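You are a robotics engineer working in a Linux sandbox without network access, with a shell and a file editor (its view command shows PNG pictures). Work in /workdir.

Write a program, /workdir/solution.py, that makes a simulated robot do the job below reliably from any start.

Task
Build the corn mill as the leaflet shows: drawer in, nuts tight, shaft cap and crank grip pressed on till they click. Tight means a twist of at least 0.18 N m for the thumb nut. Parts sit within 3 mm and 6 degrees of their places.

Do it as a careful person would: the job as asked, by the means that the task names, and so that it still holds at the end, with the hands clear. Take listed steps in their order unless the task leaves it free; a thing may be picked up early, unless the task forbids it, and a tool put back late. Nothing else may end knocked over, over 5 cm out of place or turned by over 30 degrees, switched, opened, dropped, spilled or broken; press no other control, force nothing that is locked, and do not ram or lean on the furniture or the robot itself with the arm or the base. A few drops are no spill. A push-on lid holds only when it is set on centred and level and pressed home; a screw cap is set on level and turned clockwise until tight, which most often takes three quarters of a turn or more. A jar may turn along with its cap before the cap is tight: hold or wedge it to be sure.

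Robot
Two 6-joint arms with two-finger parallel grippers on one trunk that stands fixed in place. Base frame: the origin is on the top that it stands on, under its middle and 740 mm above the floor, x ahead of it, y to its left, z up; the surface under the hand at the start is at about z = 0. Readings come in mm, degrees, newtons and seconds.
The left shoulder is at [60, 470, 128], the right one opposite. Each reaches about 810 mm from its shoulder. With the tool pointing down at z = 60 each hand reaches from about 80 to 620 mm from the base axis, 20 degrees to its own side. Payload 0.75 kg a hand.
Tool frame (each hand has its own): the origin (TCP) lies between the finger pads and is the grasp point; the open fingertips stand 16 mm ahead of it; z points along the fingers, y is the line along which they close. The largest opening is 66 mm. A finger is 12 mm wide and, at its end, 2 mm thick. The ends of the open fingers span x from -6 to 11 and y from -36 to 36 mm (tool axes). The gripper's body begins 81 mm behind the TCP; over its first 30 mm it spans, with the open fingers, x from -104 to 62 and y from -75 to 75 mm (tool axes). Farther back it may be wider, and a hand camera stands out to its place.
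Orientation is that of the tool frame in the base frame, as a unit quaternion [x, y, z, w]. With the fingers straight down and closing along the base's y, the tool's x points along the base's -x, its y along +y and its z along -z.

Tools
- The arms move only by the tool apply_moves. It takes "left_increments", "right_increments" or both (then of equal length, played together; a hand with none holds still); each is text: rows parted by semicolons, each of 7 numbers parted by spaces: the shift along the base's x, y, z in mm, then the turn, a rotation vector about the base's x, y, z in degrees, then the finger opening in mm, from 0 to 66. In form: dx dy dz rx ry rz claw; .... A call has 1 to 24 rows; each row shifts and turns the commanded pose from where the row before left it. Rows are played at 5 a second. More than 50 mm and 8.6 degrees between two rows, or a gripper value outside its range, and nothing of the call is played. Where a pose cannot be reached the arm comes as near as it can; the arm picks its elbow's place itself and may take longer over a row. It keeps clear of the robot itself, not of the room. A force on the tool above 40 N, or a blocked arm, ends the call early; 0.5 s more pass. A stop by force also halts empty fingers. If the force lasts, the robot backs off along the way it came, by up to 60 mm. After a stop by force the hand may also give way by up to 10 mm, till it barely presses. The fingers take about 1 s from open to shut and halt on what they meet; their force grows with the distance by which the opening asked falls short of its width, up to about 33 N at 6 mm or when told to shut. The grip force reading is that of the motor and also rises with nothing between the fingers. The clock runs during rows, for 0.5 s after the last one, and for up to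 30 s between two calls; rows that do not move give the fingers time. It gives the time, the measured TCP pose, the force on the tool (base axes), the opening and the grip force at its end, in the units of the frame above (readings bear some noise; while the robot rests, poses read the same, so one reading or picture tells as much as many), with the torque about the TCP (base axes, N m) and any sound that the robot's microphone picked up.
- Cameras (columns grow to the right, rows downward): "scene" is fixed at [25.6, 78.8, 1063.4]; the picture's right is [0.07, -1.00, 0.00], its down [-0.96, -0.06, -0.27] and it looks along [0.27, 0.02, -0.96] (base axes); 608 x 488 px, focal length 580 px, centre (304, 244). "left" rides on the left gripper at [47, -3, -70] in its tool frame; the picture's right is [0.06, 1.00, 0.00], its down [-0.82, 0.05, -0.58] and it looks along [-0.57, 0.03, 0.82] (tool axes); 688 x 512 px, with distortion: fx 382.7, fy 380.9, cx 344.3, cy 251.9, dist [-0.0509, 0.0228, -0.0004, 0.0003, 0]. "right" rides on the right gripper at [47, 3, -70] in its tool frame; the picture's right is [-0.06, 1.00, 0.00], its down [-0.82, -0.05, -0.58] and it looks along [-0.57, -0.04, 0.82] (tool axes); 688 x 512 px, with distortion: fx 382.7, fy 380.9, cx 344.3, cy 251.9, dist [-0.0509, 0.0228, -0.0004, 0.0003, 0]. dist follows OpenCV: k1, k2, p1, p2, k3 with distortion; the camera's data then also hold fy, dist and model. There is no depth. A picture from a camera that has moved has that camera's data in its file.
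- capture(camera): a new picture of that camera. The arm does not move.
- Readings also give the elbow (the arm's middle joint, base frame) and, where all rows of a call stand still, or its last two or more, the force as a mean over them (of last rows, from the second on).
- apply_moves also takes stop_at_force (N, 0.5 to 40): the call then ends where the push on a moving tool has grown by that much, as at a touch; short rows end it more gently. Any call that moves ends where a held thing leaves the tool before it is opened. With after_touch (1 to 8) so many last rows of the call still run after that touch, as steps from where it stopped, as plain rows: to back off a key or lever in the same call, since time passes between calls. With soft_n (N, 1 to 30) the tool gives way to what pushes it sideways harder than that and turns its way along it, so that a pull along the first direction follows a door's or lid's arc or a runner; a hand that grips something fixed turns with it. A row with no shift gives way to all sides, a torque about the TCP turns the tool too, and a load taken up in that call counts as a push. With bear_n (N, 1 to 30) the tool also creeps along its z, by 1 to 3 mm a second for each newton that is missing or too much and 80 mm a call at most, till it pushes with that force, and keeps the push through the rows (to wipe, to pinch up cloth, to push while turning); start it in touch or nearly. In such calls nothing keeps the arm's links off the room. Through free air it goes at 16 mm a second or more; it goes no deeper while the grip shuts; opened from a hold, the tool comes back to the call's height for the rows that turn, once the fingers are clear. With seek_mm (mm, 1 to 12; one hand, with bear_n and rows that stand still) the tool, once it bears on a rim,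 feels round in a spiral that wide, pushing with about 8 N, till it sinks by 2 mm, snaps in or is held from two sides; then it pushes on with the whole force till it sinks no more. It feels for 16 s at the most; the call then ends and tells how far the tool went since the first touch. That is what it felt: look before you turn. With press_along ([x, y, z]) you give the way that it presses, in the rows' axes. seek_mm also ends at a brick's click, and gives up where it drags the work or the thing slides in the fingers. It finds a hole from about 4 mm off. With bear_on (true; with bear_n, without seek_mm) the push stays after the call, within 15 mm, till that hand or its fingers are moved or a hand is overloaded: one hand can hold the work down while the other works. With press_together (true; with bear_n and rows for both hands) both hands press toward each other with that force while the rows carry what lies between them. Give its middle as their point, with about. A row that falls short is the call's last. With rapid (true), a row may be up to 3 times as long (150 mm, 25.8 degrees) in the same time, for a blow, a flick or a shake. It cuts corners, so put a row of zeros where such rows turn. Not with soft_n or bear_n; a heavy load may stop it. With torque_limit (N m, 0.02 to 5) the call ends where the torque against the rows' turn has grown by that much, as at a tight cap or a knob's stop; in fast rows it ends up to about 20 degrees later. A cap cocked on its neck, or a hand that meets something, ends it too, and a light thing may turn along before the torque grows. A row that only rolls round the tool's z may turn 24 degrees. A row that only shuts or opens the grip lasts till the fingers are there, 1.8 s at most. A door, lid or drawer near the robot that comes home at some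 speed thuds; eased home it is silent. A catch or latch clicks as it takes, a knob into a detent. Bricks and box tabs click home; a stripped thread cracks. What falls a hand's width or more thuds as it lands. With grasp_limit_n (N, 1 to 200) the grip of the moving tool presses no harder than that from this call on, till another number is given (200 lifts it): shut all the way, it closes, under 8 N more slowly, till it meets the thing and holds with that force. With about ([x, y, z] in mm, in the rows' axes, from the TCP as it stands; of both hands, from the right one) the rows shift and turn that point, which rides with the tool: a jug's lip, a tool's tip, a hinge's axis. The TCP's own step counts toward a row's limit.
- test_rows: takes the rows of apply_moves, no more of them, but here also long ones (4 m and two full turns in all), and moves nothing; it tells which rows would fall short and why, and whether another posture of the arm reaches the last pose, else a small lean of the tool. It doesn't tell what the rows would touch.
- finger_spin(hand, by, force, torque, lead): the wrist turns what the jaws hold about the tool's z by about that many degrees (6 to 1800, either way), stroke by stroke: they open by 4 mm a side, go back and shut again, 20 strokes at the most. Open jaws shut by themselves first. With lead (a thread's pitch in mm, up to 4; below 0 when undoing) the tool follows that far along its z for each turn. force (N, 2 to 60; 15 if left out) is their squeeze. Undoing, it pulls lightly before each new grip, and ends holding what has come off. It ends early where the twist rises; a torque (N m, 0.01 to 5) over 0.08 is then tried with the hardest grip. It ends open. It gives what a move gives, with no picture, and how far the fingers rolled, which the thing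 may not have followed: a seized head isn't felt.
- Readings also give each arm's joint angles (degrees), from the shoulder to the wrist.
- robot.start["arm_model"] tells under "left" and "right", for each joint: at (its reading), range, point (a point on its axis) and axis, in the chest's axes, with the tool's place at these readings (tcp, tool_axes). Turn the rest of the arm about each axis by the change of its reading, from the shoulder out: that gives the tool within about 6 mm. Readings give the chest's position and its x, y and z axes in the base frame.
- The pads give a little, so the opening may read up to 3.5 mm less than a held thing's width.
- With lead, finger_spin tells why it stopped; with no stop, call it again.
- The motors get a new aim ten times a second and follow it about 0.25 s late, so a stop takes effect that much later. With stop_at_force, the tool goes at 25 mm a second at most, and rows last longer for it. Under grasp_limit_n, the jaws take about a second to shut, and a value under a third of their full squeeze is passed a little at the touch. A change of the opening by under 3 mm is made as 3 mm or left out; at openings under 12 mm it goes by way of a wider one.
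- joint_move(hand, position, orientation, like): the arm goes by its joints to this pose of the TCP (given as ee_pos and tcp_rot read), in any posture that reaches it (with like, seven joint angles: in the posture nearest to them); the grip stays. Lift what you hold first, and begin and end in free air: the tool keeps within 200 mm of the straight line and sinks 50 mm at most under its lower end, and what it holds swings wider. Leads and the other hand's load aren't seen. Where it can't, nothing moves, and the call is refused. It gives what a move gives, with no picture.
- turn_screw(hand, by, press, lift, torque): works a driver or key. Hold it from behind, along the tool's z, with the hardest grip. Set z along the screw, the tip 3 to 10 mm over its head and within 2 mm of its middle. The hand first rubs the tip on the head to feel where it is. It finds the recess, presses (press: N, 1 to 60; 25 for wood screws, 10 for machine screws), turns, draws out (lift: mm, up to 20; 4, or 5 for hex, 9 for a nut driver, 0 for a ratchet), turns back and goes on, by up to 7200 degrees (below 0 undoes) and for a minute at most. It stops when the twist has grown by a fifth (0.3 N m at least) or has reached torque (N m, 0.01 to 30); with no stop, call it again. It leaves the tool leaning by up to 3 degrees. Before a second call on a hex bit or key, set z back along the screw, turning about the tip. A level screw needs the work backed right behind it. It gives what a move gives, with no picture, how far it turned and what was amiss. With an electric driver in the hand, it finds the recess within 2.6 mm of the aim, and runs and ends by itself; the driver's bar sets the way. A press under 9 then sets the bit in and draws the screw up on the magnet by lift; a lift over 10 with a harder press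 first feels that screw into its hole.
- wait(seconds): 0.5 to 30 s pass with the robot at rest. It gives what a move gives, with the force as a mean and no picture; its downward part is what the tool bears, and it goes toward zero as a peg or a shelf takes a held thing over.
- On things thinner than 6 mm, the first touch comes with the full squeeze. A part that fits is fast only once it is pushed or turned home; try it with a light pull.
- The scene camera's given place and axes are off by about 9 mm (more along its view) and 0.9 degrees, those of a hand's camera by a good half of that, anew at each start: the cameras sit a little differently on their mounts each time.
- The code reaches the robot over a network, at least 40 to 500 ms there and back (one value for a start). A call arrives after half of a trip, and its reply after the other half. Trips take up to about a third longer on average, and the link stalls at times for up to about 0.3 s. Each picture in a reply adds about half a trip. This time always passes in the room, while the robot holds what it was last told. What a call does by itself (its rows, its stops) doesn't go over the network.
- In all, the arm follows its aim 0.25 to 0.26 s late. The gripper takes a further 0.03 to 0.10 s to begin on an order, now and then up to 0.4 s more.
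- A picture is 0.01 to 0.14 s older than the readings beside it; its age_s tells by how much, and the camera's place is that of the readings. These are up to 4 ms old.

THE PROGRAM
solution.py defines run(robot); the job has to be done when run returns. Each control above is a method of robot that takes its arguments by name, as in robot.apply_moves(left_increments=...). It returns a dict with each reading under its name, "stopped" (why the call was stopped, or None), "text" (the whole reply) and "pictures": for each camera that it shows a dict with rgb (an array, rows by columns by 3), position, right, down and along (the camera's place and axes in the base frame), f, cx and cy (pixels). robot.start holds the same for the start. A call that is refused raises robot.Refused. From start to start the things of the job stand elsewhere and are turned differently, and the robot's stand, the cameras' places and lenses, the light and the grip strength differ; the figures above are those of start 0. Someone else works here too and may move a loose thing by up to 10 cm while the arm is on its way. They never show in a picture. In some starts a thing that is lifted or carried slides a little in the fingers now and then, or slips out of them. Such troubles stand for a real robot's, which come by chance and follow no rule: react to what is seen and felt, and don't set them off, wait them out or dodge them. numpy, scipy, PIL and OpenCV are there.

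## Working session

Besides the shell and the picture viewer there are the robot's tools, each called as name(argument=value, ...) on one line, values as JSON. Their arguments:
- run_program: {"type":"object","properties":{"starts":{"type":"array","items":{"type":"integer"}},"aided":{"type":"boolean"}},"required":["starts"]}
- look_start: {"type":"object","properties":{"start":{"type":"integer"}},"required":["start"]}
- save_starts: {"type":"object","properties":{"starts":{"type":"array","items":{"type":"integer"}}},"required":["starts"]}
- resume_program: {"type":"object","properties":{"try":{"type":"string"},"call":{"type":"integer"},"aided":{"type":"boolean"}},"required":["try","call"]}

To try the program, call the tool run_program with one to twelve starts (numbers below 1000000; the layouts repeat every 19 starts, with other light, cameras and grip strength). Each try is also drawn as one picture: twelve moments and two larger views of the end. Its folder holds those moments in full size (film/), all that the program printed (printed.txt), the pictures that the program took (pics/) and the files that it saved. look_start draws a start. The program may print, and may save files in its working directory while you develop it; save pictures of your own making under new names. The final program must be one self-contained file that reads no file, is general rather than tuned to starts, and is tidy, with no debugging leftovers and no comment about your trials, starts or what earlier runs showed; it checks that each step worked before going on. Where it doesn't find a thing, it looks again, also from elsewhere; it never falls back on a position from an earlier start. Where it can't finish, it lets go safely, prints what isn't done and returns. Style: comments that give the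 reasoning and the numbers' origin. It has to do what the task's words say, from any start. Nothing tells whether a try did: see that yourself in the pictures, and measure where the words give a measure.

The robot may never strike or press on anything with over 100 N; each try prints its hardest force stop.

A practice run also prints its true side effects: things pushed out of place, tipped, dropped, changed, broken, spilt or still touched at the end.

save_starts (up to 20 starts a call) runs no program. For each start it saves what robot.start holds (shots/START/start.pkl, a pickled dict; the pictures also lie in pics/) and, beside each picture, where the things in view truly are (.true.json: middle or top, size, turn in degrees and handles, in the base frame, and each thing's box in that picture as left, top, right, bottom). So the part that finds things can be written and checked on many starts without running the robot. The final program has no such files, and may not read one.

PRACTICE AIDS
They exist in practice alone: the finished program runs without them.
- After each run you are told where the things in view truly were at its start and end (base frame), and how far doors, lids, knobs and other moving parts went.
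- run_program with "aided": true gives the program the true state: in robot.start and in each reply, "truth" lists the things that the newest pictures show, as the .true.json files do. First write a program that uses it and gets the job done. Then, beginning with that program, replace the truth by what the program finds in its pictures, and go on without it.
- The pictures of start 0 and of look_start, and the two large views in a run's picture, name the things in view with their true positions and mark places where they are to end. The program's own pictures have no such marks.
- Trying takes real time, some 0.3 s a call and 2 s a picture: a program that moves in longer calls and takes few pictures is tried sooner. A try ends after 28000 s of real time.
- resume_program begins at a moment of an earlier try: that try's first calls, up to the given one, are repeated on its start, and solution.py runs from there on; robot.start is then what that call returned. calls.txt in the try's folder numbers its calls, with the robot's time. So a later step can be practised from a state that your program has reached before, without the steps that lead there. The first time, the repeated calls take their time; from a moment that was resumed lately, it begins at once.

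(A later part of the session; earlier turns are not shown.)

```bash
cd /workdir; sed -n 800,1200p /tmp/built.py
```

```text
                self.droop = droop
            if left - lead > give or left < (-3 if press else 1) or lead <= -give - 3:
                return left

    def relax(self):
        """Stop pushing: order the joints to where they are."""
        poses = self.between(self.order, self.q - self.droop, (0, 0.5, 1))
        self.order = self.q - self.droop
        self.play([gap(b, a) for a, b in zip(poses, poses[1:])])

    def roll(self, angle, step=23.5, **options):
        """Turn the hand about its own axis, by the last joint alone."""
        rows = max(1, int(np.ceil(abs(angle) / step)))
        axis = self.chain.forward(self.order)[1][3:, 5]
        self.order = self.order + np.r_[np.zeros(5), angle]
        return self.play([np.r_[0, 0, 0, axis * angle / rows]] * rows + [np.zeros(6)], **options)

    def grip(self, claw):
        self.play([np.zeros(6)], claw)
        return self.width


# -------------------------------------------------------------------------------------- clearance

# Blocks are rows of x, y, yaw, half length, half width, corner radius and top.
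# These enclose the robot's own foot and camera mast:
MAST = [(0, 0, 0, 0, 0, 52, 70), (0, 0, 0, 0, 0, 34, 130), (-35, 0, 0, 0, 0, 30, 240), (-80, 0, 0, 0, 0, 30, 700)]


class Thing:
    """One real part or tray: where it was last seen, and whether it sits in the mill."""

    def __init__(self, kind, place=None):
        self.kind, self.place = kind, place
        self.seat = None       # its pose in the mill, once it is on it
        self.snapped = False   # whether it has been heard to go home
        self.rest = None       # where it stood last on the table
        self.haunt = None      # once it is lost, a block within which it will be

    @property
    def fitted(self):
        return self.seat is not None

    @property
    def upright(self):
        return lean_of(self.place) < 20

    def lose(self, top=0.0):
        wide = np.linalg.norm(skin(self.kind)[:, :2], axis=1).max()
        self.haunt = np.array([*self.at[:2], 0, 0, 0, 100 + wide, max(top, self.kind.height + 4, min(2 * wide, 90))])
        self.place = self.seat = None

    @property
    def at(self):
        return self.place[:3, 3]

    def seen_as(self):
        return self.kind.shape.at(self.place)

    def blocks(self, place=None):
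        place = self.place if place is None else place
        b = self.kind.blocks
        if place is None:
            return np.array([(0, 0, 0, 0, 0, 999, self.kind.height + 4) if self.haunt is None else self.haunt])
        if lean_of(place) > 20:
            # Lying, it is covered by discs.
            p = carry(place, skin(self.kind))
            return np.c_[p[:, :2], np.zeros((len(p), 3)), np.full(len(p), 4.0), p[:, 2]]
        p = carry(place, np.c_[b[:, :2], b[:, 5]])
        return np.c_[p[:, :2], np.full(len(b), yaw_of(place)), b[:, 2:5], p[:, 2]]


@functools.lru_cache(None)
def skin(kind):
    """Points round a part's blocks, from its foot to their tops."""
    out = []
    for x, y, a, b, r, top in kind.blocks:
        us, vs = (np.linspace(-h, h, 1 + int(np.ceil(h / 6))) for h in (a, b))
        edge = [(u, v) for u in us for v in vs if abs(u) == a or abs(v) == b]
        ring = circle(0, 0, 0, r, max(4, int(r / 1.5)))[:-1, :2]
        flat = (np.array(edge)[:, None] + ring).reshape(-1, 2) + (x, y)
        out += [np.c_[flat, np.full(len(flat), z)] for z in np.linspace(0, top, 2 + int(top / 35))]
    return np.vstack(out)


@functools.lru_cache(None)
def hand_skin(width):
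    """Points on the underside of a hand (tool frame): the wedge-shaped fingers, the rail that
    they run on, the housing beyond it and the camera before it; and, since it may lean, on its sides."""
    def sheet(x0, x1, y, z):
        return [(u, v, z)
                for u in np.linspace(x0, x1, 1 + int((x1 - x0) / 9)) for v in np.linspace(-y, y, 1 + int(y / 4.5))]
    points = sheet(-35, 30, 76, -81) + sheet(-105, -35, 30, -81) + sheet(36, 63, 16, -58)
    for z in (-98, -115, -135):
        points += sheet(-105, -105, 30, z) + sheet(63, 63, 16, z + 22)
        points += [(x, y, z) for x in (-80, -55) for y in (-30, 30)]
    points += [(x, y, -105) for x in (-35, -13, 8, 30) for y in (-76, 76)]
    for up in (0, 5, 10, 17, 25, 35, 45, 55, 70, 85):
        for x in np.linspace(max(-2 - 0.37 * up, -30), min(9 + 0.22 * up, 25), 3 + up // 15):
            points += [(x, side * (width / 2 + y), 16 - up) for side in (-1, 1) for y in (0, min(2 + 0.44 * up, 38))]
    return np.array(points)


def rooms(points, blocks):
    """How far each point stays clear of the blocks (below 0: it lies in one)."""
    d = points[..., None, :2] - blocks[:, :2]
    c, s = np.cos(np.radians(blocks[:, 2])), np.sin(np.radians(blocks[:, 2]))
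    u = np.abs(d[..., 0] * c + d[..., 1] * s) - blocks[:, 3]
    v = np.abs(d[..., 1] * c - d[..., 0] * s) - blocks[:, 4]
    beside = np.hypot(np.maximum(u, 0), np.maximum(v, 0)) + np.minimum(np.maximum(u, v), 0) - blocks[:, 5]
    return np.maximum(beside, points[..., None, 2] - blocks[:, 6]).min(axis=-1, initial=np.inf)


def room(points, blocks):
    return float(rooms(points, blocks).min())


def table_room(points, blocks):
    """The same along the table, whatever the heights."""
    return rooms(points * (1, 1, 0) - 999 * UP, blocks)


def grid(xs, ys):
    return np.array([(x, y, 0.0) for x in xs for y in ys])


def arm_room(arm, q, blocks):
    """The same for the wrist and the forearm, taken as 45 mm thick round their middle line."""
    T, _, joints = arm.chain.forward(q + arm.errors[:6])
    line = np.vstack([np.linspace(joints[2], joints[4], 12), np.linspace(joints[4], carry(T, (0, 0, -130)), 4)])
    return room(line, blocks) - 45


# ------------------------------------------------------------------------------------ calibration

# How far the readings may be off: the six joints (degrees), then the camera's place on the hand.
ERROR_DOUBT = np.array([1.5, 0.8, 1.0, 4.0, 2.0, 3.5, 1.5, 1.0, 1.5, 0.5, 0.5, 0.6])
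# What is left of a hand's pose error once those are known (play and flex), mm and degrees.
LEFT_OVER = np.array([0.4, 0.4, 0.4, 0.1, 0.1, 0.1])


def lever(arm):
    """How a step of a rigid thing at one point shows at another, `arm` away."""
    M = np.eye(6)
    M[:3, 3:] = -np.radians(np.cross(np.eye(3), arm))
    return M


class Mark:
    """A thing that stands still on the table and serves as a landmark."""

    def __init__(self, place):
        self.place = place


class Survey:
    """Finds the arms' reading errors together with the landmarks' places: a landmark has to come
    out level, on the table and at one place from wherever either hand sees it."""

    def __init__(self, arms):
        self.arms, self.marks, self.sightings = list(arms), [], []
        self.doubt = np.diag(np.tile(ERROR_DOUBT, 2) ** 2)

    def slope(self, arm, q, point):
        """How something seen at a point moves with that arm's errors."""
        T, joints, _ = arm.chain.forward(q + arm.errors[:6])
        return lever(point - T[:3, 3]) @ np.c_[joints, np.kron(np.eye(2), T[:3, :3])]

    def unsure(self, arm, point):
        """The covariance of the pose that this arm's camera would now give for a thing at point."""
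        k = 12 * self.arms.index(arm)
        slope, move = self.slope(arm, arm.q, point), lever(point - arm.tool[:3, 3])
        return slope @ self.doubt[k:k + 12, k:k + 12] @ slope.T + move @ np.diag(LEFT_OVER ** 2) @ move.T

    def add(self, view, mark, found):
        if mark not in self.marks:
            self.marks.append(mark)
        move = lever(found.place[:3, 3] - view.tool[:3, 3])
        weight = np.linalg.inv(np.linalg.inv(found.known + 1e-6 * np.eye(6)) + move @ np.diag(LEFT_OVER ** 2) @ move.T)
        self.sightings.append((view.arm, view.q, inverse(view.tool) @ found.place, weight, mark))
        for _ in range(3):
            self.improve()

    def improve(self):
        size = 24 + 6 * len(self.marks)
        prior = np.r_[np.tile(ERROR_DOUBT, 2), np.tile([300, 300, 0.3, 0.08, 0.08, 300], len(self.marks))] ** -2.0
        now = np.concatenate([a.errors for a in self.arms] + [
            np.r_[0, 0, m.place[2, 3], swing(UP, m.place[:3, 2])] for m in self.marks])
        normal, pull = np.diag(prior), prior * now
        for arm, q, relative, weight, mark in self.sightings:
            seen = arm.truly(q) @ relative
            miss, slope = gap(seen, mark.place), np.zeros((6, size))
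            a, m = 12 * self.arms.index(arm), 24 + 6 * self.marks.index(mark)
            slope[:, a:a + 12], slope[:, m:m + 6] = self.slope(arm, q, seen[:3, 3]), -np.eye(6)
            # A sighting that fits much worse than it should counts for less.
            weight = weight / max(1.0, np.sqrt(miss @ weight @ miss) / 4)
            normal += slope.T @ weight @ slope
            pull += slope.T @ weight @ miss
        self.doubt = np.linalg.inv(normal)
        step = -self.doubt @ pull
        for k, arm in enumerate(self.arms):
            arm.errors = arm.errors + step[12 * k:12 * k + 12]
        for k, mark in enumerate(self.marks):
            mark.place = nudged(mark.place, step[24 + 6 * k:30 + 6 * k])


def snap(arm):
    """A picture from a hand's camera, placed by that arm's corrected pose."""
    picture = arm.robot.capture(camera=arm.hand)["pictures"][arm.hand]
    if arm.mount is None:
        arm.mount = find_mount(arm, picture)
    view = View(picture, arm.tool @ arm.mount)
    view.arm, view.q, view.tool = arm, arm.q, arm.tool
    hide_fingers(view, view.tool, arm.width)
    return view


def find_mount(arm, picture):
    """The camera's place on the hand, from where it sees the fingers. It is given least well
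    along its view, so that depth is searched."""
    given = inverse(arm.read) @ View(picture).place
    view, shape = View(picture, given), fingers(arm.width)
    tries = [slide(view, shape, pose(at=given[:3, 2] * depth), 12, blur=2) for depth in range(-18, 19, 4)]
    found = fit([view], shape, np.eye(4), [6, 6, 6, 0.3, 0.3, 0.3], start=max(tries, key=lambda t: t[1])[0])
    return inverse(found.place) @ given


def lock_on(view, shape, core, guess, doubt, reach, behind=()):
    """Fit a big shape whose pose is known only roughly: first its core is slid over the picture,
    under a few leans, since the camera itself may lean by some degrees more than is read."""
    best = Fit(guess)
    for lean in ((0, 0), (4, 0), (-4, 0), (0, 4), (0, -4)):
        leaned = nudged(guess, np.r_[0, 0, 0, lean, 0], guess[:3, 3] + DECK * UP)
        start = slide(view, core, leaned, reach, behind, (-6, 0, 6), 2)[0]
        found = fit([view], shape, guess, doubt, behind, (12, 10, 8, 5, 3, 2), start, 7)
        best = max(best, found, key=lambda f: f.share)
        if best.share > 0.7:
            break
    return fit([view], shape, guess, doubt, behind, (3, 2), best.place)


# ------------------------------------------------------------------------------- getting about

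def drawn_back(tool, rise):
    """A pose `rise` higher, to which the fingers slide along their pads."""
    along = UP - tool[:3, 1] * tool[2, 1]
    return shifted(tool, along * rise / along[2])


def raised(arm, tool, height):
    """That pose at no less than this height, drawn in or out as far as the arm's reach demands."""
    if height <= tool[2, 3]:
        return tool
    inward = unit((arm.shoulder - tool[:3, 3]) * (1, 1, 0))
    for back in (0, 10, 20, 30, 45, 60, -20, -40, -70):
        up = shifted(tool, (height - tool[2, 3]) * UP + back * inward)
        if arm.joints_for(up) is not None:
            return up
    raise Trouble(f"the {arm.hand} hand cannot rise to {height:.0f} mm")


class Bench:
    """The two arms and all that stands between them."""

    def __init__(self, robot):
        self.robot = robot
        self.arms = self.left, self.right = Arm(robot, "left"), Arm(robot, "right")
        self.mill = Thing(MILL)
        self.trays = [Thing(TRAY), Thing(TRAY)]    # right, left
        self.parts, self.pegs = [Thing(kind) for kind in KIT], []

    def blocks(self, *without):
        """All that is in the way, but for some things and what the hands hold."""
        rows = [MAST] + [[(*arm.shoulder[:2], 0, 0, 0, 105, 40), (*arm.shoulder[:2], 0, 0, 0, 70, 170)]
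                         for arm in self.arms]
        tray = self.trays[1].place
        if tray is not None:
            # The leaflet stands just behind the drawer's tray and leans back.
            back = heading(wrap(yaw_of(tray), 180))
            rows.append([(*(tray[:3, 3] + (212 + 0.25 * z) * back)[:2], bearing(back), 50, 230, 0, z + 60)
                         for z in range(0, 300, 60)])
        without += (self.left.held, self.right.held)
        things = [self.mill] + self.trays + self.pegs + self.parts
        return np.vstack(rows + [t.blocks() for t in things if t not in without])

    def floor(self, points):
        """The height of what things stand on there."""
        trays = np.vstack([np.zeros((0, 7))] + [t.blocks() for t in self.trays if t.place is not None])
        return TRAY_FLOOR * (table_room(points, trays) < -3)

    @staticmethod
    def clear(arm, tool, width, blocks, load=None):
        """How much room a hand at this pose would have; far below 0 if it is out of reach."""
        q = arm.joints_for(tool, 597.0)
        if q is None:
            return -999.0
        points = carry(tool, hand_skin(round(width)) if load is None else np.vstack([hand_skin(round(width)), load]))
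        near = blocks[np.hypot(*(blocks[:, :2] - tool[:2, 3]).T) < 190 + blocks[:, 3:6].sum(axis=1)]
        return min(room(points, near), arm_room(arm, q, blocks))

    def route(self, arm, goal, width):
        """Poses that lead up, over and down to the goal, as low and straight as leaves a finger's
        width of room. Where there is not that much, the roomiest way is taken."""
        start, blocks = arm.tool, self.blocks()
        load = None if arm.held is None else carry(arm.hold, skin(arm.held.kind))

        def room_along(stops, least):
            space = 12.0
            for ends in zip(stops, stops[1:]):
                a, b = (arm.q if T is start else arm.joints_for(T, 601.0) for T in ends)
                if a is None or b is None:
                    return -999.0
                count = 3 + int(max(np.linalg.norm(gap(*ends)[:3]) / 20, abs(a[5] - b[5]) / 14))
                for T in arm.between(a + arm.errors[:6], b + arm.errors[:6], np.linspace(0, 1, count)[1:-1]):
                    lowest = min(carry(T, p)[:, 2].min() for p in (hand_skin(round(width)), load) if p is not None)
                    space = min(space, lowest, self.clear(arm, T, width, blocks, load))
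                    if space <= least:
                        return space
            return space

        best = (1.0, None)
        for swerve in (0, -110, 110, 220):
            for height in np.arange(min(start[2, 3], goal[2, 3]), 400, 16):
                try:
                    stops = [raised(arm, T, height) for T in (start, goal)]
                except Trouble:
                    continue
                if swerve:
                    ends = [arm.q if T is start else arm.joints_for(T, 601.0) for T in stops]
                    if any(q is None for q in ends):
                        continue
                    middle = arm.between(*(q + arm.errors[:6] for q in ends), [0.5])[0]
                    stops.insert(1, shifted(middle, swerve * unit((middle[:3, 3] - arm.shoulder) * (1, 1, 0))))
                space = room_along(stops, best[0])
                if space > best[0]:
                    best = (space, stops)
                if space >= 12:
                    return stops
        return best[1]

    def rise(self, arm):
        """Go straight up till the hand, and what it holds, is clear of everything."""
        blocks = self.blocks()
        load = None if arm.held is None else carry(arm.hold, skin(arm.held.kind))
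        stops = [T for T in (shifted(arm.tool, z * UP) for z in range(0, 170, 6))
                 if arm.joints_for(T, 597.0) is not None]
        free = next((T for T in stops if self.clear(arm, T, arm.width, blocks, load) > 3), None)
        if free is not None and free[2, 3] > arm.tool[2, 3] + 1:
            arm.go(shifted(free, 4 * UP), 20, learn=False)

    def travel(self, arm, goal, claw=None):
        self.rise(arm)
        stops = None if arm.joints_for(goal, 601.0) is None else self.route(arm, goal, max(arm.width, claw or 0))
        if stops is None:
            raise Trouble(f"the {arm.hand} hand has no free way to {np.round(goal[:3, 3])}")
        pace = 45 if arm.held is None else 32
        if np.abs(gap(stops[0], arm.tool)).max() > 4:
            arm.go(stops[0], pace)
        for stop in stops[1:]:
            if np.abs(gap(stop, goal)).max() > 4:
                arm.go(stop, pace, claw=claw)
        arm.go(goal, pace, claw=claw)

    def clear_for(self, arm):
        """Take the other hand out of this one's way, to its own side."""
        other = self.right if arm is self.left else self.left
        side = np.sign(other.shoulder[1])
        if other.tool[1, 3] * side < 310 or other.tool[2, 3] < 190:
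            self.travel(other, pointing((250, 350 * side, 270), -30 * side))


# ---------------------------------------------------------------------------------------- looking

def doubt_at(place, pivot, along, about):
    """The covariance of a pose that may be off along and about the axes of `pivot`."""
    M = lever(place[:3, 3] - pivot[:3, 3]) @ np.kron(np.eye(2), pivot[:3, :3])
    return M @ np.diag(np.r_[along, about] ** 2.0) @ M.T


def levelled(place, z=None):
    return upright(*place[:2, 3], place[2, 3] if z is None else z, yaw_of(place))


def moved_on_top(guess, found, kind):
    """The guess, shifted and turned on its level top as the found pose is."""
    spin = 0 if kind.round and abs(guess[2, 2]) > 0.9 else gap(found, guess)[5]
    return pose(turn(spin * UP) @ guess[:3, :3], (*found[:2, 3], guess[2, 3]))


def colour_share(view, kind, place):
    pixels = view.pixels_of(kind.shape, place)
    return view.read(view.coloured(LOOKS[kind][0]), pixels).mean() if len(pixels) else 0.0


class Lookout(Bench):
    """Measures things that are about where they are expected."""

    def __init__(self, robot):
        super().__init__(robot)
        self.survey = Survey(self.arms)
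        self.mark = None    # the mill as a landmark; None while it may have moved
```

```bash
cd /workdir; sed -n 1200,1600p /tmp/built.py
```

```text
        self.mark = None    # the mill as a landmark; None while it may have moved

    def view_of(self, arm, point, side=0.0, drop=200.0):
        """A pose, `drop` above a point, from which the hand's camera shows it just below the
        fingertips, or farther up between them where the arm cannot get that near."""
        out, blocks = bearing(point - arm.shoulder) + side, self.blocks()
        for back in (0, 20, 40, 70, 100, 140, -40, -80):
            for lean in (0, 12, 24):
                tool = pointing(point + drop * UP - (0.43 * drop + back + 3.5 * lean) * heading(out), out, lean)
                if arm.joints_for(tool) is not None and self.clear(arm, tool, 66, blocks) > 15:
                    return tool
        return None

    def look_at(self, arm, point, side=0.0, drop=200.0):
        """A picture of a point, or None if the hand cannot get to see it from that side."""
        tool = self.view_of(arm, point, side, drop)
        if tool is None:
            return None
        self.clear_for(arm)
        self.rise(arm)
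        if self.route(arm, tool, 66) is None:
            return None
        self.travel(arm, tool, 66 if arm.held is None else None)
        return snap(arm)

    def screens(self, view, *without):
        """The shapes that may hide something in this picture."""
        held = view.arm.held
        things = [t for t in [self.mill] + self.parts
                  if (t.fitted or t is self.mill) and t.place is not None and t not in without]
        shapes = [t.seen_as() for t in things if np.linalg.norm((t.at - view.eye)[:2]) < 400]
        return shapes + ([] if held is None or held in without else [held.kind.shape.at(view.tool @ view.arm.hold)])

    def put_mill(self, place):
        for part in self.parts:
            if part.seat is not None:
                part.place = place @ part.seat
        self.mill.place = place

    def lose_mill(self):
        self.mill.rest = self.mill.place
        self.mill.lose(max([ROD_TOP] + [part.blocks()[:, 6].max() for part in self.parts if part.fitted]))

    def mill_shapes(self):
        """The body, and its deck alone, each with the parts on it as things that merely hide."""
        fitted = [part.kind.shape.at(part.seat, 0.0) for part in self.parts if part.fitted]
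        return Shape([BODY] + fitted), Shape([DECK_SHAPE] + fitted)

    def sight_mill(self, view, loose=False):
        """Measure the mill's body in a picture, which also teaches the arm its reading errors.
        Tell whether it was there, or None if the picture could not show enough of it."""
        guess, (body, deck) = self.mill.place if self.mark is None else self.mark.place, self.mill_shapes()
        behind = self.screens(view, self.mill, *(part for part in self.parts if part.fitted))
        if len(view.outline(body, guess, behind, 4.0)[0]) < 45:
            return None
        still = 4 * self.survey.unsure(view.arm, guess[:3, 3])
        nudge = still + np.diag([1.5, 1.5, 0.5, 0.2, 0.2, 1.0]) ** 2
        found = Fit(guess) if loose else fit([view], body, guess, nudge, behind, (8, 5, 3, 2))
        if found.share < 0.78:
            other = lock_on(view, body, deck, guess, nudge + np.diag([30, 30, 0, 0, 0, 10]) ** 2, 45, behind)
            if other.share > found.share + 0.08 and other.count > found.count:
                found = other
        # From over its middle only two parallel edges show, too little to tell of a new place.
        off, plain = gap(found.place, guess), found.count > 75
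        if found.share < 0.55 or found.count < 25 or not plain and off @ np.linalg.solve(nudge, off) > 12:
            return False
        if self.mark is None or plain and off @ np.linalg.solve(still, off) > 20:
            self.mark = Mark(levelled(found.place, 0.0))
        self.survey.add(view, self.mark, found)
        # The picture moves with the arm's corrected pose. The mill is then taken just as this
        # picture shows it, which leaves the arm's play out of the moves that follow.
        self.put_mill(view.arm.tool @ inverse(view.tool) @ found.place)
        view.tool, view.place = view.arm.tool, view.arm.tool @ view.arm.mount
        return True

    def checked(self, view):
        """That picture, after the mill has been measured anew in it, if it shows."""
        if self.sight_mill(view) is False:
            self.lose_mill()
            raise Trouble("the mill is not where it was")
        return view

    def mill_picture(self, arm):
        return self.checked(snap(arm))

    def study_mill(self, arm, sides, loose=False):
        """Measure the mill from several sides; tell in how many pictures it was found."""
        seen = 0
        for side in sides:
            view = self.look_at(arm, self.mill.at + 60 * UP, side, 215)
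            seen += view is not None and bool(self.sight_mill(view, loose and not seen))
        return seen

    def sight(self, view, thing):
        """Measure a loose thing that is about where it was seen last."""
        guess, shape, reach = thing.place, thing.kind.shape, 14.0
        beside = [t for t in self.parts if t.place is not None and not t.fitted and t not in (thing, view.arm.held)]
        behind = self.screens(view, thing) + [t.seen_as() for t in beside if np.linalg.norm(t.at - thing.at) < 110]
        start = slide(view, shape, guess, reach, behind, (0,) if thing.kind.round and thing.upright else (-6, 0, 6))[0]
        doubt = self.survey.unsure(view.arm, guess[:3, 3]) + np.diag([reach, reach, 0.5, 0.3, 0.3, 6.0]) ** 2
        found = fit([view], shape, guess, doubt, behind, (6, 4, 3, 2), start, size_doubt=0.01)
        colour = colour_share(view, thing.kind, found.place)
        # White on cream, or wood on wood, shows few edges; the right colour then makes up for some.
        if found.share < 0.42 - 0.12 * (colour > 0.6) or found.count < 12:
            return False
        thing.place = moved_on_top(guess, found.place, thing.kind)
        thing.place[2, 3] = found.place[2, 3]
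        return True

    def sight_held(self, view):
        """Measure how the held thing lies between the fingers; tell whether it was seen there."""
        arm = view.arm
        shape, guess = arm.held.kind.shape, view.tool @ arm.hold
        pads, behind = view.tool @ pose(at=(3, 0, 10)), self.screens(view, arm.held)
        doubt = doubt_at(guess, pads, (1.5, 0.7, 1.0), (1.0, 1.5, 1.0))
        found = fit([view], shape, guess, doubt, behind, (8, 5, 3, 2, 2), size_doubt=0.01)
        doubt = doubt_at(guess, pads, (5.0, 1.5, 6.0), (3.0, 12.0, 3.0))
        swings = [(0, way * angle) for angle in (6, 13, 21, 30) for way in (-1, 1)]
        for tip, swung in [(0, 0), (4, 0), (-4, 0)] + swings:
            if found.share > 0.6:
                break
            # It may have slid or swung in the grip.
            start = nudged(guess, np.r_[0, 0, 0, pads[:3, :2] @ (tip, swung)], pads[:3, 3])
            other = fit([view], shape, guess, doubt, behind, (8, 5, 3, 2, 2),
                        slide(view, shape, start, 12, behind)[0], size_doubt=0.01)
            # Swung out of sight, a few edges would make a large share; so more of them must be met.
            if other.share > found.share + 0.12 and other.count > found.count:
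                found = other
        if found.share > 0.35:
            arm.hold = inverse(view.tool) @ found.place
        return found.share > 0.35

    def check_held(self, view):
        if not self.sight_held(view):
            raise Trouble(f"the {view.arm.held.kind.name} is not seen between the fingers")

    def sight_fitted(self, view, thing):
        """The best fit of a part on its pin, at its seat or stuck above it."""
        guess, behind, shape = thing.place, self.screens(view, thing), thing.kind.shape
        doubt = np.diag([1.0, 1.0, 6.0, 2.0, 2.0, 3.0]) ** 2
        tries = [fit([view], shape, guess, doubt, behind, (5, 3, 2), shifted(guess, z * UP), size_doubt=0.01)
                 for z in (0, 4, 8, 13, 19, 26)]
        found = max(tries, key=lambda f: f.share - 0.008 * abs(f.place[2, 3] - guess[2, 3]))
        return found

    def best_of(self, view, thing, places):
        """Which of some places a picture agrees with best for a thing, and how well."""
        behind, scores = self.screens(view, thing), []
        for place in places:
            points, runs, weights = view.outline(thing.kind.shape, place, behind, 3.0)
            score = view.agreement(carry(place, points), runs @ place[:3, :3].T, weights, 0.8)
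            scores.append(score * (len(points) > 20))
        return int(np.argmax(scores)), max(scores)


# ---------------------------------------------------------------------------------------- finding

# Colours are ranges of a picture's tint, read off the parts in bright and in dim light.
RED = [[(0.65, 9), (-1.0, 0.3), (0, 9)], [(0.18, 0.65), (-0.19, 0.1), (4.4, 9)]]    # or pink with glare
BRASS = [(0.2, 0.65), (-9, -0.72), (3.8, 9)]
WOOD = [(0.24, 0.56), (-0.72, -0.33), (3.8, 9)]
BLACK = [(-0.1, 0.32), (-0.36, 0.1), (0, 4.62)]
STEEL = [(-0.05, 0.3), (-0.38, 0.05), (3.6, 5.3)]
SHINY = [(-0.05, 0.56), (-0.72, 0.05), (3.6, 5.3)]    # steel that may mirror the table
WHITE = [(-0.1, 0.24), (-0.33, 0.05), (4.6, 9)]
CREAM = [(-0.05, 0.24), (-0.4, -0.15), (4.6, 9)]
# For each kind its colour, and a patch by which it is noticed: colour, middle and width. The most
# telling kinds come first, since what is found is not looked at again for the others.
LOOKS = {MILL: (BLACK, BLACK, (0, 0, DECK), 100), HOPPER: (RED, RED, (0, 0, 45), 70),
         DRAWER: (WOOD, BRASS, (0, -62, 25), 18), BRIDGE: (BLACK, BLACK, (0, 0, 8), 22),
         CRANK: (RED, RED, (0, 0, 10), 20), RING: (SHINY, STEEL, (0, 0, 25), 40),
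         SHAFT: (SHINY, STEEL, (0, 0, 12), 20), PILLAR: (BRASS, BRASS, (0, 0, 40), 14),
         NUT: (BRASS, BRASS, (0, 0, 9), 22), GRIP: (WOOD, WOOD, (0, 0, 25), 24),
         COLLAR: (WHITE, WHITE, (0, 0, 13), 28), CAP: (BLACK, BLACK, (0, 0, 9), 15),
         SPRING: (SHINY, STEEL, (0, 0, 8), 14)}


# How else a part can come to rest after a fall: turned by so much about its x and then about y.
# The odd angles follow from the shapes, such as the shaft's cone.
ON_SIDE, ON_HEAD = (0, 90), (180, 0)
FALLEN = {SPRING: [ON_SIDE], RING: [ON_SIDE], PILLAR: [ON_SIDE], COLLAR: [ON_SIDE], SHAFT: [(0, 95.4)],
          NUT: [ON_SIDE, ON_HEAD], GRIP: [(0, 79.4), ON_SIDE, (0, 140.2), ON_HEAD], CAP: [ON_SIDE, (0, 136.5), ON_HEAD],
          HOPPER: [(0, 75.1), ON_HEAD], BRIDGE: [(90, 0)], CRANK: [(180, -5.2), (90, 2.9), (-90, 2.9)], DRAWER: []}

# A stubby part has much the same outline either way up. Then circles (height, radius) tell: the
# spring's coils, the nut's boss and the holes in the undersides.
TELLTALES = {kind: Shape([kind.shape.at(np.eye(4), 0.0)]
                         + [Line(circle(0, 0, z, r), side) for z, r in circles for side in (UP, -UP)])
             for kind, circles in ((SPRING, [(z, 7.9) for z in range(3, 12, 2)]),
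                                   (NUT, [(-0.1, 7.4)]), (CAP, [(-0.1, 3.7)]), (GRIP, [(-0.1, 4.6)]))}


def resting(kind, rot):
    """A part turned so, with its lowest point on the table."""
    return pose(rot, -UP * (kind.shape.edges(rot.T @ (0, 9000, 0), 2.0)[0] @ rot[2]).min())


@functools.lru_cache(None)
def stances(kind, fallen):
    """A part's poses on a level top, so finely turned that its far end moves by 8 mm a step."""
    poses = []
    for roll, pitch in [(0, 0)] + (FALLEN[kind] if fallen else []):
        place = resting(kind, turn([0, pitch, 0]) @ turn([roll, 0, 0])) if roll or pitch else np.eye(4)
        far = np.linalg.norm(((skin(kind) - LOOKS[kind][2]) @ place[:3, :3].T)[:, :2], axis=1).max()
        yaws = [0] if kind.round and not pitch else np.arange(0, 360 if kind.round else kind.period, min(15, 460 / far))
        poses += [upright(0, 0, 0, yaw) @ place for yaw in yaws]
    return poses


def scan(view, kind, shape, poses, floor, allowed, blur=1.5, most=6):
    """The places where a picture best shows a shape: its edges are tried, in each of the poses,
    wherever the kind's patch of colour may be."""
    whole, colour, patch, width = LOOKS[kind]
    step, hits, height = int(1.5 * blur + 0.5), [], np.inf
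    edgy = cv2.dilate(np.linalg.norm(view.slant(blur), axis=2) * ~view.hidden, np.ones((3 * width, 3 * width))) > 0.25
    for stance in poses:
        mark = carry(stance, patch)
        if abs(mark[2] - height) > 1:
            # Lying, bright steel mirrors the room; standing, it mirrors the table.
            mask = view.coloured(SHINY if whole is SHINY and lean_of(stance) < 1 else colour) & ~view.hidden
            patches = cv2.blur(mask.astype(np.float32), (int(1.2 * width),) * 2) > 0.35
            v, u = np.nonzero((edgy & patches)[::step, ::step])
            if not len(u):
                continue
            height, pixels = mark[2], step * np.c_[u, v]
            spots = view.on_level(pixels, height + floor(view.on_level(pixels, height)))
            spots = spots[(np.linalg.norm(spots - view.eye, axis=1) < 560) & allowed(spots)]
            cells = np.unique(np.floor(spots[:, :2] / 80), axis=0, return_inverse=True)[1].ravel()
        for cell in np.unique(cells):
            here = spots[cells == cell]
            middle = here.mean(axis=0)
            place = shifted(stance, middle - mark)
            points, runs, weights = view.outline(shape, place, (), 5 * blur, False)
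            score = view.agreement(carry(place, points) + (here - middle)[:, None],
                                   runs @ place[:3, :3].T, weights, blur, 0.7)
            for _ in range(2):
                k = score.argmax()
                hits.append((score[k], shifted(stance, here[k] - mark)))
                score[np.linalg.norm(here - here[k], axis=1) < width] = -1
    return distinct([hit for hit in hits if hit[0] > 0.06])[:most]


def near_to(view, kind, place):
    """The best place in a picture for a part that has been nudged along its level top."""
    found = slide(view, kind.shape, place, 25, (), range(-30, 31, 5), 2)[0]
    sight = found[:3, 3] - view.eye
    return shifted(found, sight * (place[2, 3] - found[2, 3]) / sight[2])


def distinct(hits):
    """The hits by merit, without those that repeat a better one."""
    kept = []
    for merit, place in sorted(hits, key=lambda hit: -hit[0])[:60]:
        steps = (gap(place, other) for _, other in kept)
        if not any(np.linalg.norm(s[:3]) < 10 and np.linalg.norm(s[3:]) < 20 for s in steps):
            kept.append((merit, place))
    return kept


def weigh(views, kind, guess):
    """How much speaks for a thing at about this place, and the place as the best picture has it.
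    Edges that are there count for it and missing ones against; its colour has to be right. The
    straight edge of something else is met in one direction only, which also counts against it."""
    merit, best = 0.0, Fit(guess)
    for view in views:
        if len(view.outline(kind.shape, guess, (), 4.0)[0]) < 12:
            continue
        start = slide(view, kind.shape, guess, 5.0)[0]
        found = fit([view], kind.shape, guess, (3, 3, 1.5, 0.7, 0.7, 6), (), (4, 3, 2), start)
        shown, whole = (len(view.outline(kind.shape, found.place, (), 4.0, framed)[0]) for framed in (True, False))
        share = min(found.share, found.least + 0.2)
        if kind in TELLTALES:
            points, runs, weights = view.outline(TELLTALES[kind], found.place, (), 2.0)
            if len(points) > 10:
                telling = view.agreement(carry(found.place, points), runs @ found.place[:3, :3].T, weights, 0.8)
                share += 0.4 * (telling - 0.2)
        merit += shown / whole * (share * min(1.0, colour_share(view, kind, found.place) / 0.6) - 0.5)
        best = max(best, found, key=lambda f: f.count)
    return merit / len(views), moved_on_top(guess, best.place, kind)


def propped(views, kind, place):
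    """The best merit and place for a part that lies about there with one end on something, such
    as a tray's 12 mm rim."""
    middle = carry(place, (0, 0, 0) if kind is DRAWER else skin(kind).mean(axis=0))
    fits = []
    for tilt in [np.zeros(3)] + [7 * heading(a) for a in range(0, 360, 90)]:
        start = nudged(place, np.r_[0, 0, 3, tilt], middle)
        doubt = doubt_at(place, pose(at=middle), (6, 6, 5), (8, 8, 8))
        fits.append(fit(views, kind.shape, place, doubt, (), (10, 8, 6, 4, 3), start))
    return weigh(views, kind, max(fits, key=lambda f: f.share).place)


def find_tray(views, side):
    """A tray's place on one side of the table: where a 300 x 220 mm window has the most cream
    within it and the most wood round it."""
    xs, ys = np.arange(60, 640, 4), side * np.arange(-60, 620, 4)
    points = grid(xs, ys) + 8 * UP
    cream, wood, seen = np.zeros((3, len(points)), np.float32)
    for view in views:
        pixels = view.project(points)
        shown = view.shows(pixels) & (unit(points - view.eye) @ view.place[:3, 2] > 0.6)
        cream += shown * view.read(view.coloured(CREAM), pixels)
        wood += shown * view.read(view.coloured(WOOD), pixels)
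        seen += shown
    cream, wood = ((a / np.maximum(seen, 1)).reshape(len(xs), len(ys)) for a in (cream, wood))
    window, best = grid(np.arange(-200, 201, 4), side * np.arange(-200, 201, 4)), (0.3, None)
    for yaw in np.arange(-90, 90, 1.5):
        out = table_room(window, Thing(TRAY, upright(0, 0, 0, yaw)).blocks()).reshape(101, 101)
        inside, around = (out < 0).astype(np.float32), (np.abs(out - 12) < 12).astype(np.float32)
        score = sum(cv2.filter2D(image, -1, kernel / inside.sum(), borderType=cv2.BORDER_CONSTANT)
                    for image, kernel in ((cream - wood, inside), (wood, around)))
        i, j = np.unravel_index(score.argmax(), score.shape)
        if score[i, j] > best[0]:
            best = (score[i, j], upright(xs[i], ys[j], 0, yaw))
    return best[1]


def lettering(view, place):
    """How much more gold there is on the deck's front, over the opening, than on its back."""
    strips = [view.project(carry(place, grid(range(-30, 31), side * np.arange(42, 60)) + DECK * UP))
              for side in (-1, 1)]
    if not all(view.shows(strip).mean() > 0.6 for strip in strips):
        return 0.0
    gold = view.tint[..., 0] - view.tint[..., 1] > 0.62
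    return np.subtract(*(view.read(gold, strip[view.shows(strip)]).mean() for strip in strips))


def sweep(near):
    """Points all over the table, by their distance from a first one."""
    points = grid(range(130, 440, 150), range(-520, 530, 210))
    return [near * np.array([1.0, 1.0, 0.0])] + sorted(points, key=lambda p: np.linalg.norm(p - near))


class Finder(Lookout):
    """Searches the table for things whose places are not known."""

    def nearer(self, point):
        """The hand that sees a point better; the left one, which does the fine work, is preferred."""
        return self.left if self.left.range_to(point) < max(560, self.right.range_to(point)) else self.right

    def spot_mill(self, view):
        """The mill's place in a picture, though maybe turned by half a turn; or None."""
        if view is None:
            return None
        body, deck = self.mill_shapes()
        hits = scan(view, MILL, deck, [upright(0, 0, 0, yaw) for yaw in range(0, 180, 6)],
                    lambda p: 0.0, lambda p: p[:, 0] > 60, 3.0, 3)
        best = Fit(None)
        for _, guess in hits:
            for yaw in (0, 180):
                found = lock_on(view, body, deck, guess @ upright(0, 0, 0, yaw), (15, 15, 15, 4, 4, 6), 16)
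                if found.count > 80 and found.share > best.share:
                    best = found
            if best.share > 0.8:
                break
        return best.place if best.share > 0.62 else None

    def find_mill(self):
        """Find the body, tell its front from its back, and measure it with the left hand."""
        for point in sweep(np.array([330.0, 80, 0]) if self.mill.haunt is None else self.mill.haunt[:3] * (1, 1, 0)):
            arm = self.nearer(point)
            rough = self.spot_mill(self.look_at(arm, point, 0, 235 if self.mill.haunt is None else 280))
            for side in () if rough is None else (0, 45, -45):
                view = self.look_at(arm, rough[:3, 3] * (1, 1, 0) + 60 * UP, side, 215)
                place = self.spot_mill(view)
                if place is None:
                    continue
                # Parts on the deck hide the lettering; but by then the body can only have been nudged.
                covered = any(part.fitted and part.kind is not DRAWER for part in self.parts)
                front = place[:3, 0] @ self.mill.rest[:3, 0] if covered else lettering(view, place)
                if abs(front) > 0.1:
                    self.put_mill(levelled(place @ upright(0, 0, 0, 0 if front > 0 else 180), 0.0))
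                    self.mark = None
                    if self.study_mill(self.left, (0, 45, -45), True):
                        return
                    self.lose_mill()
        raise Trouble("the mill's body is not to be seen")

    def veil(self, view):
        """Blank out in a picture all the things that are known already."""
        for thing in [self.mill] + self.parts:
            if thing.place is not None and thing is not view.arm.held:
                view.hidden |= view.cover(thing.kind.shape, thing.place)
        return view

    def candidates(self, views, thing, near=None):
        """The places, with their merit and the best first, where pictures may show a part."""
        kind, known = thing.kind, self.blocks(*self.trays, *self.pegs, *(t for t in self.parts if t.place is None))

        def free(points):
            close = True if near is None else np.linalg.norm((points - near)[:, :2], axis=1) < 30
            on_table = (np.abs(points[:, 0] - 290) < 330) & (np.abs(points[:, 1]) < 680)
            return (table_room(points, known) > 0) & on_table & close

        # Only a part that has been lost may have fallen over, and it is still likelier to stand.
        poses = stances(kind, thing.haunt is not None)
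        hits = distinct([hit for view in views
                         for hit in scan(view, kind, kind.shape, poses, self.floor, free, most=10)])
        places = [place for _, place in hits[:6 if thing.haunt is None else 14]]
        if kind is DRAWER and thing.rest is not None:
```

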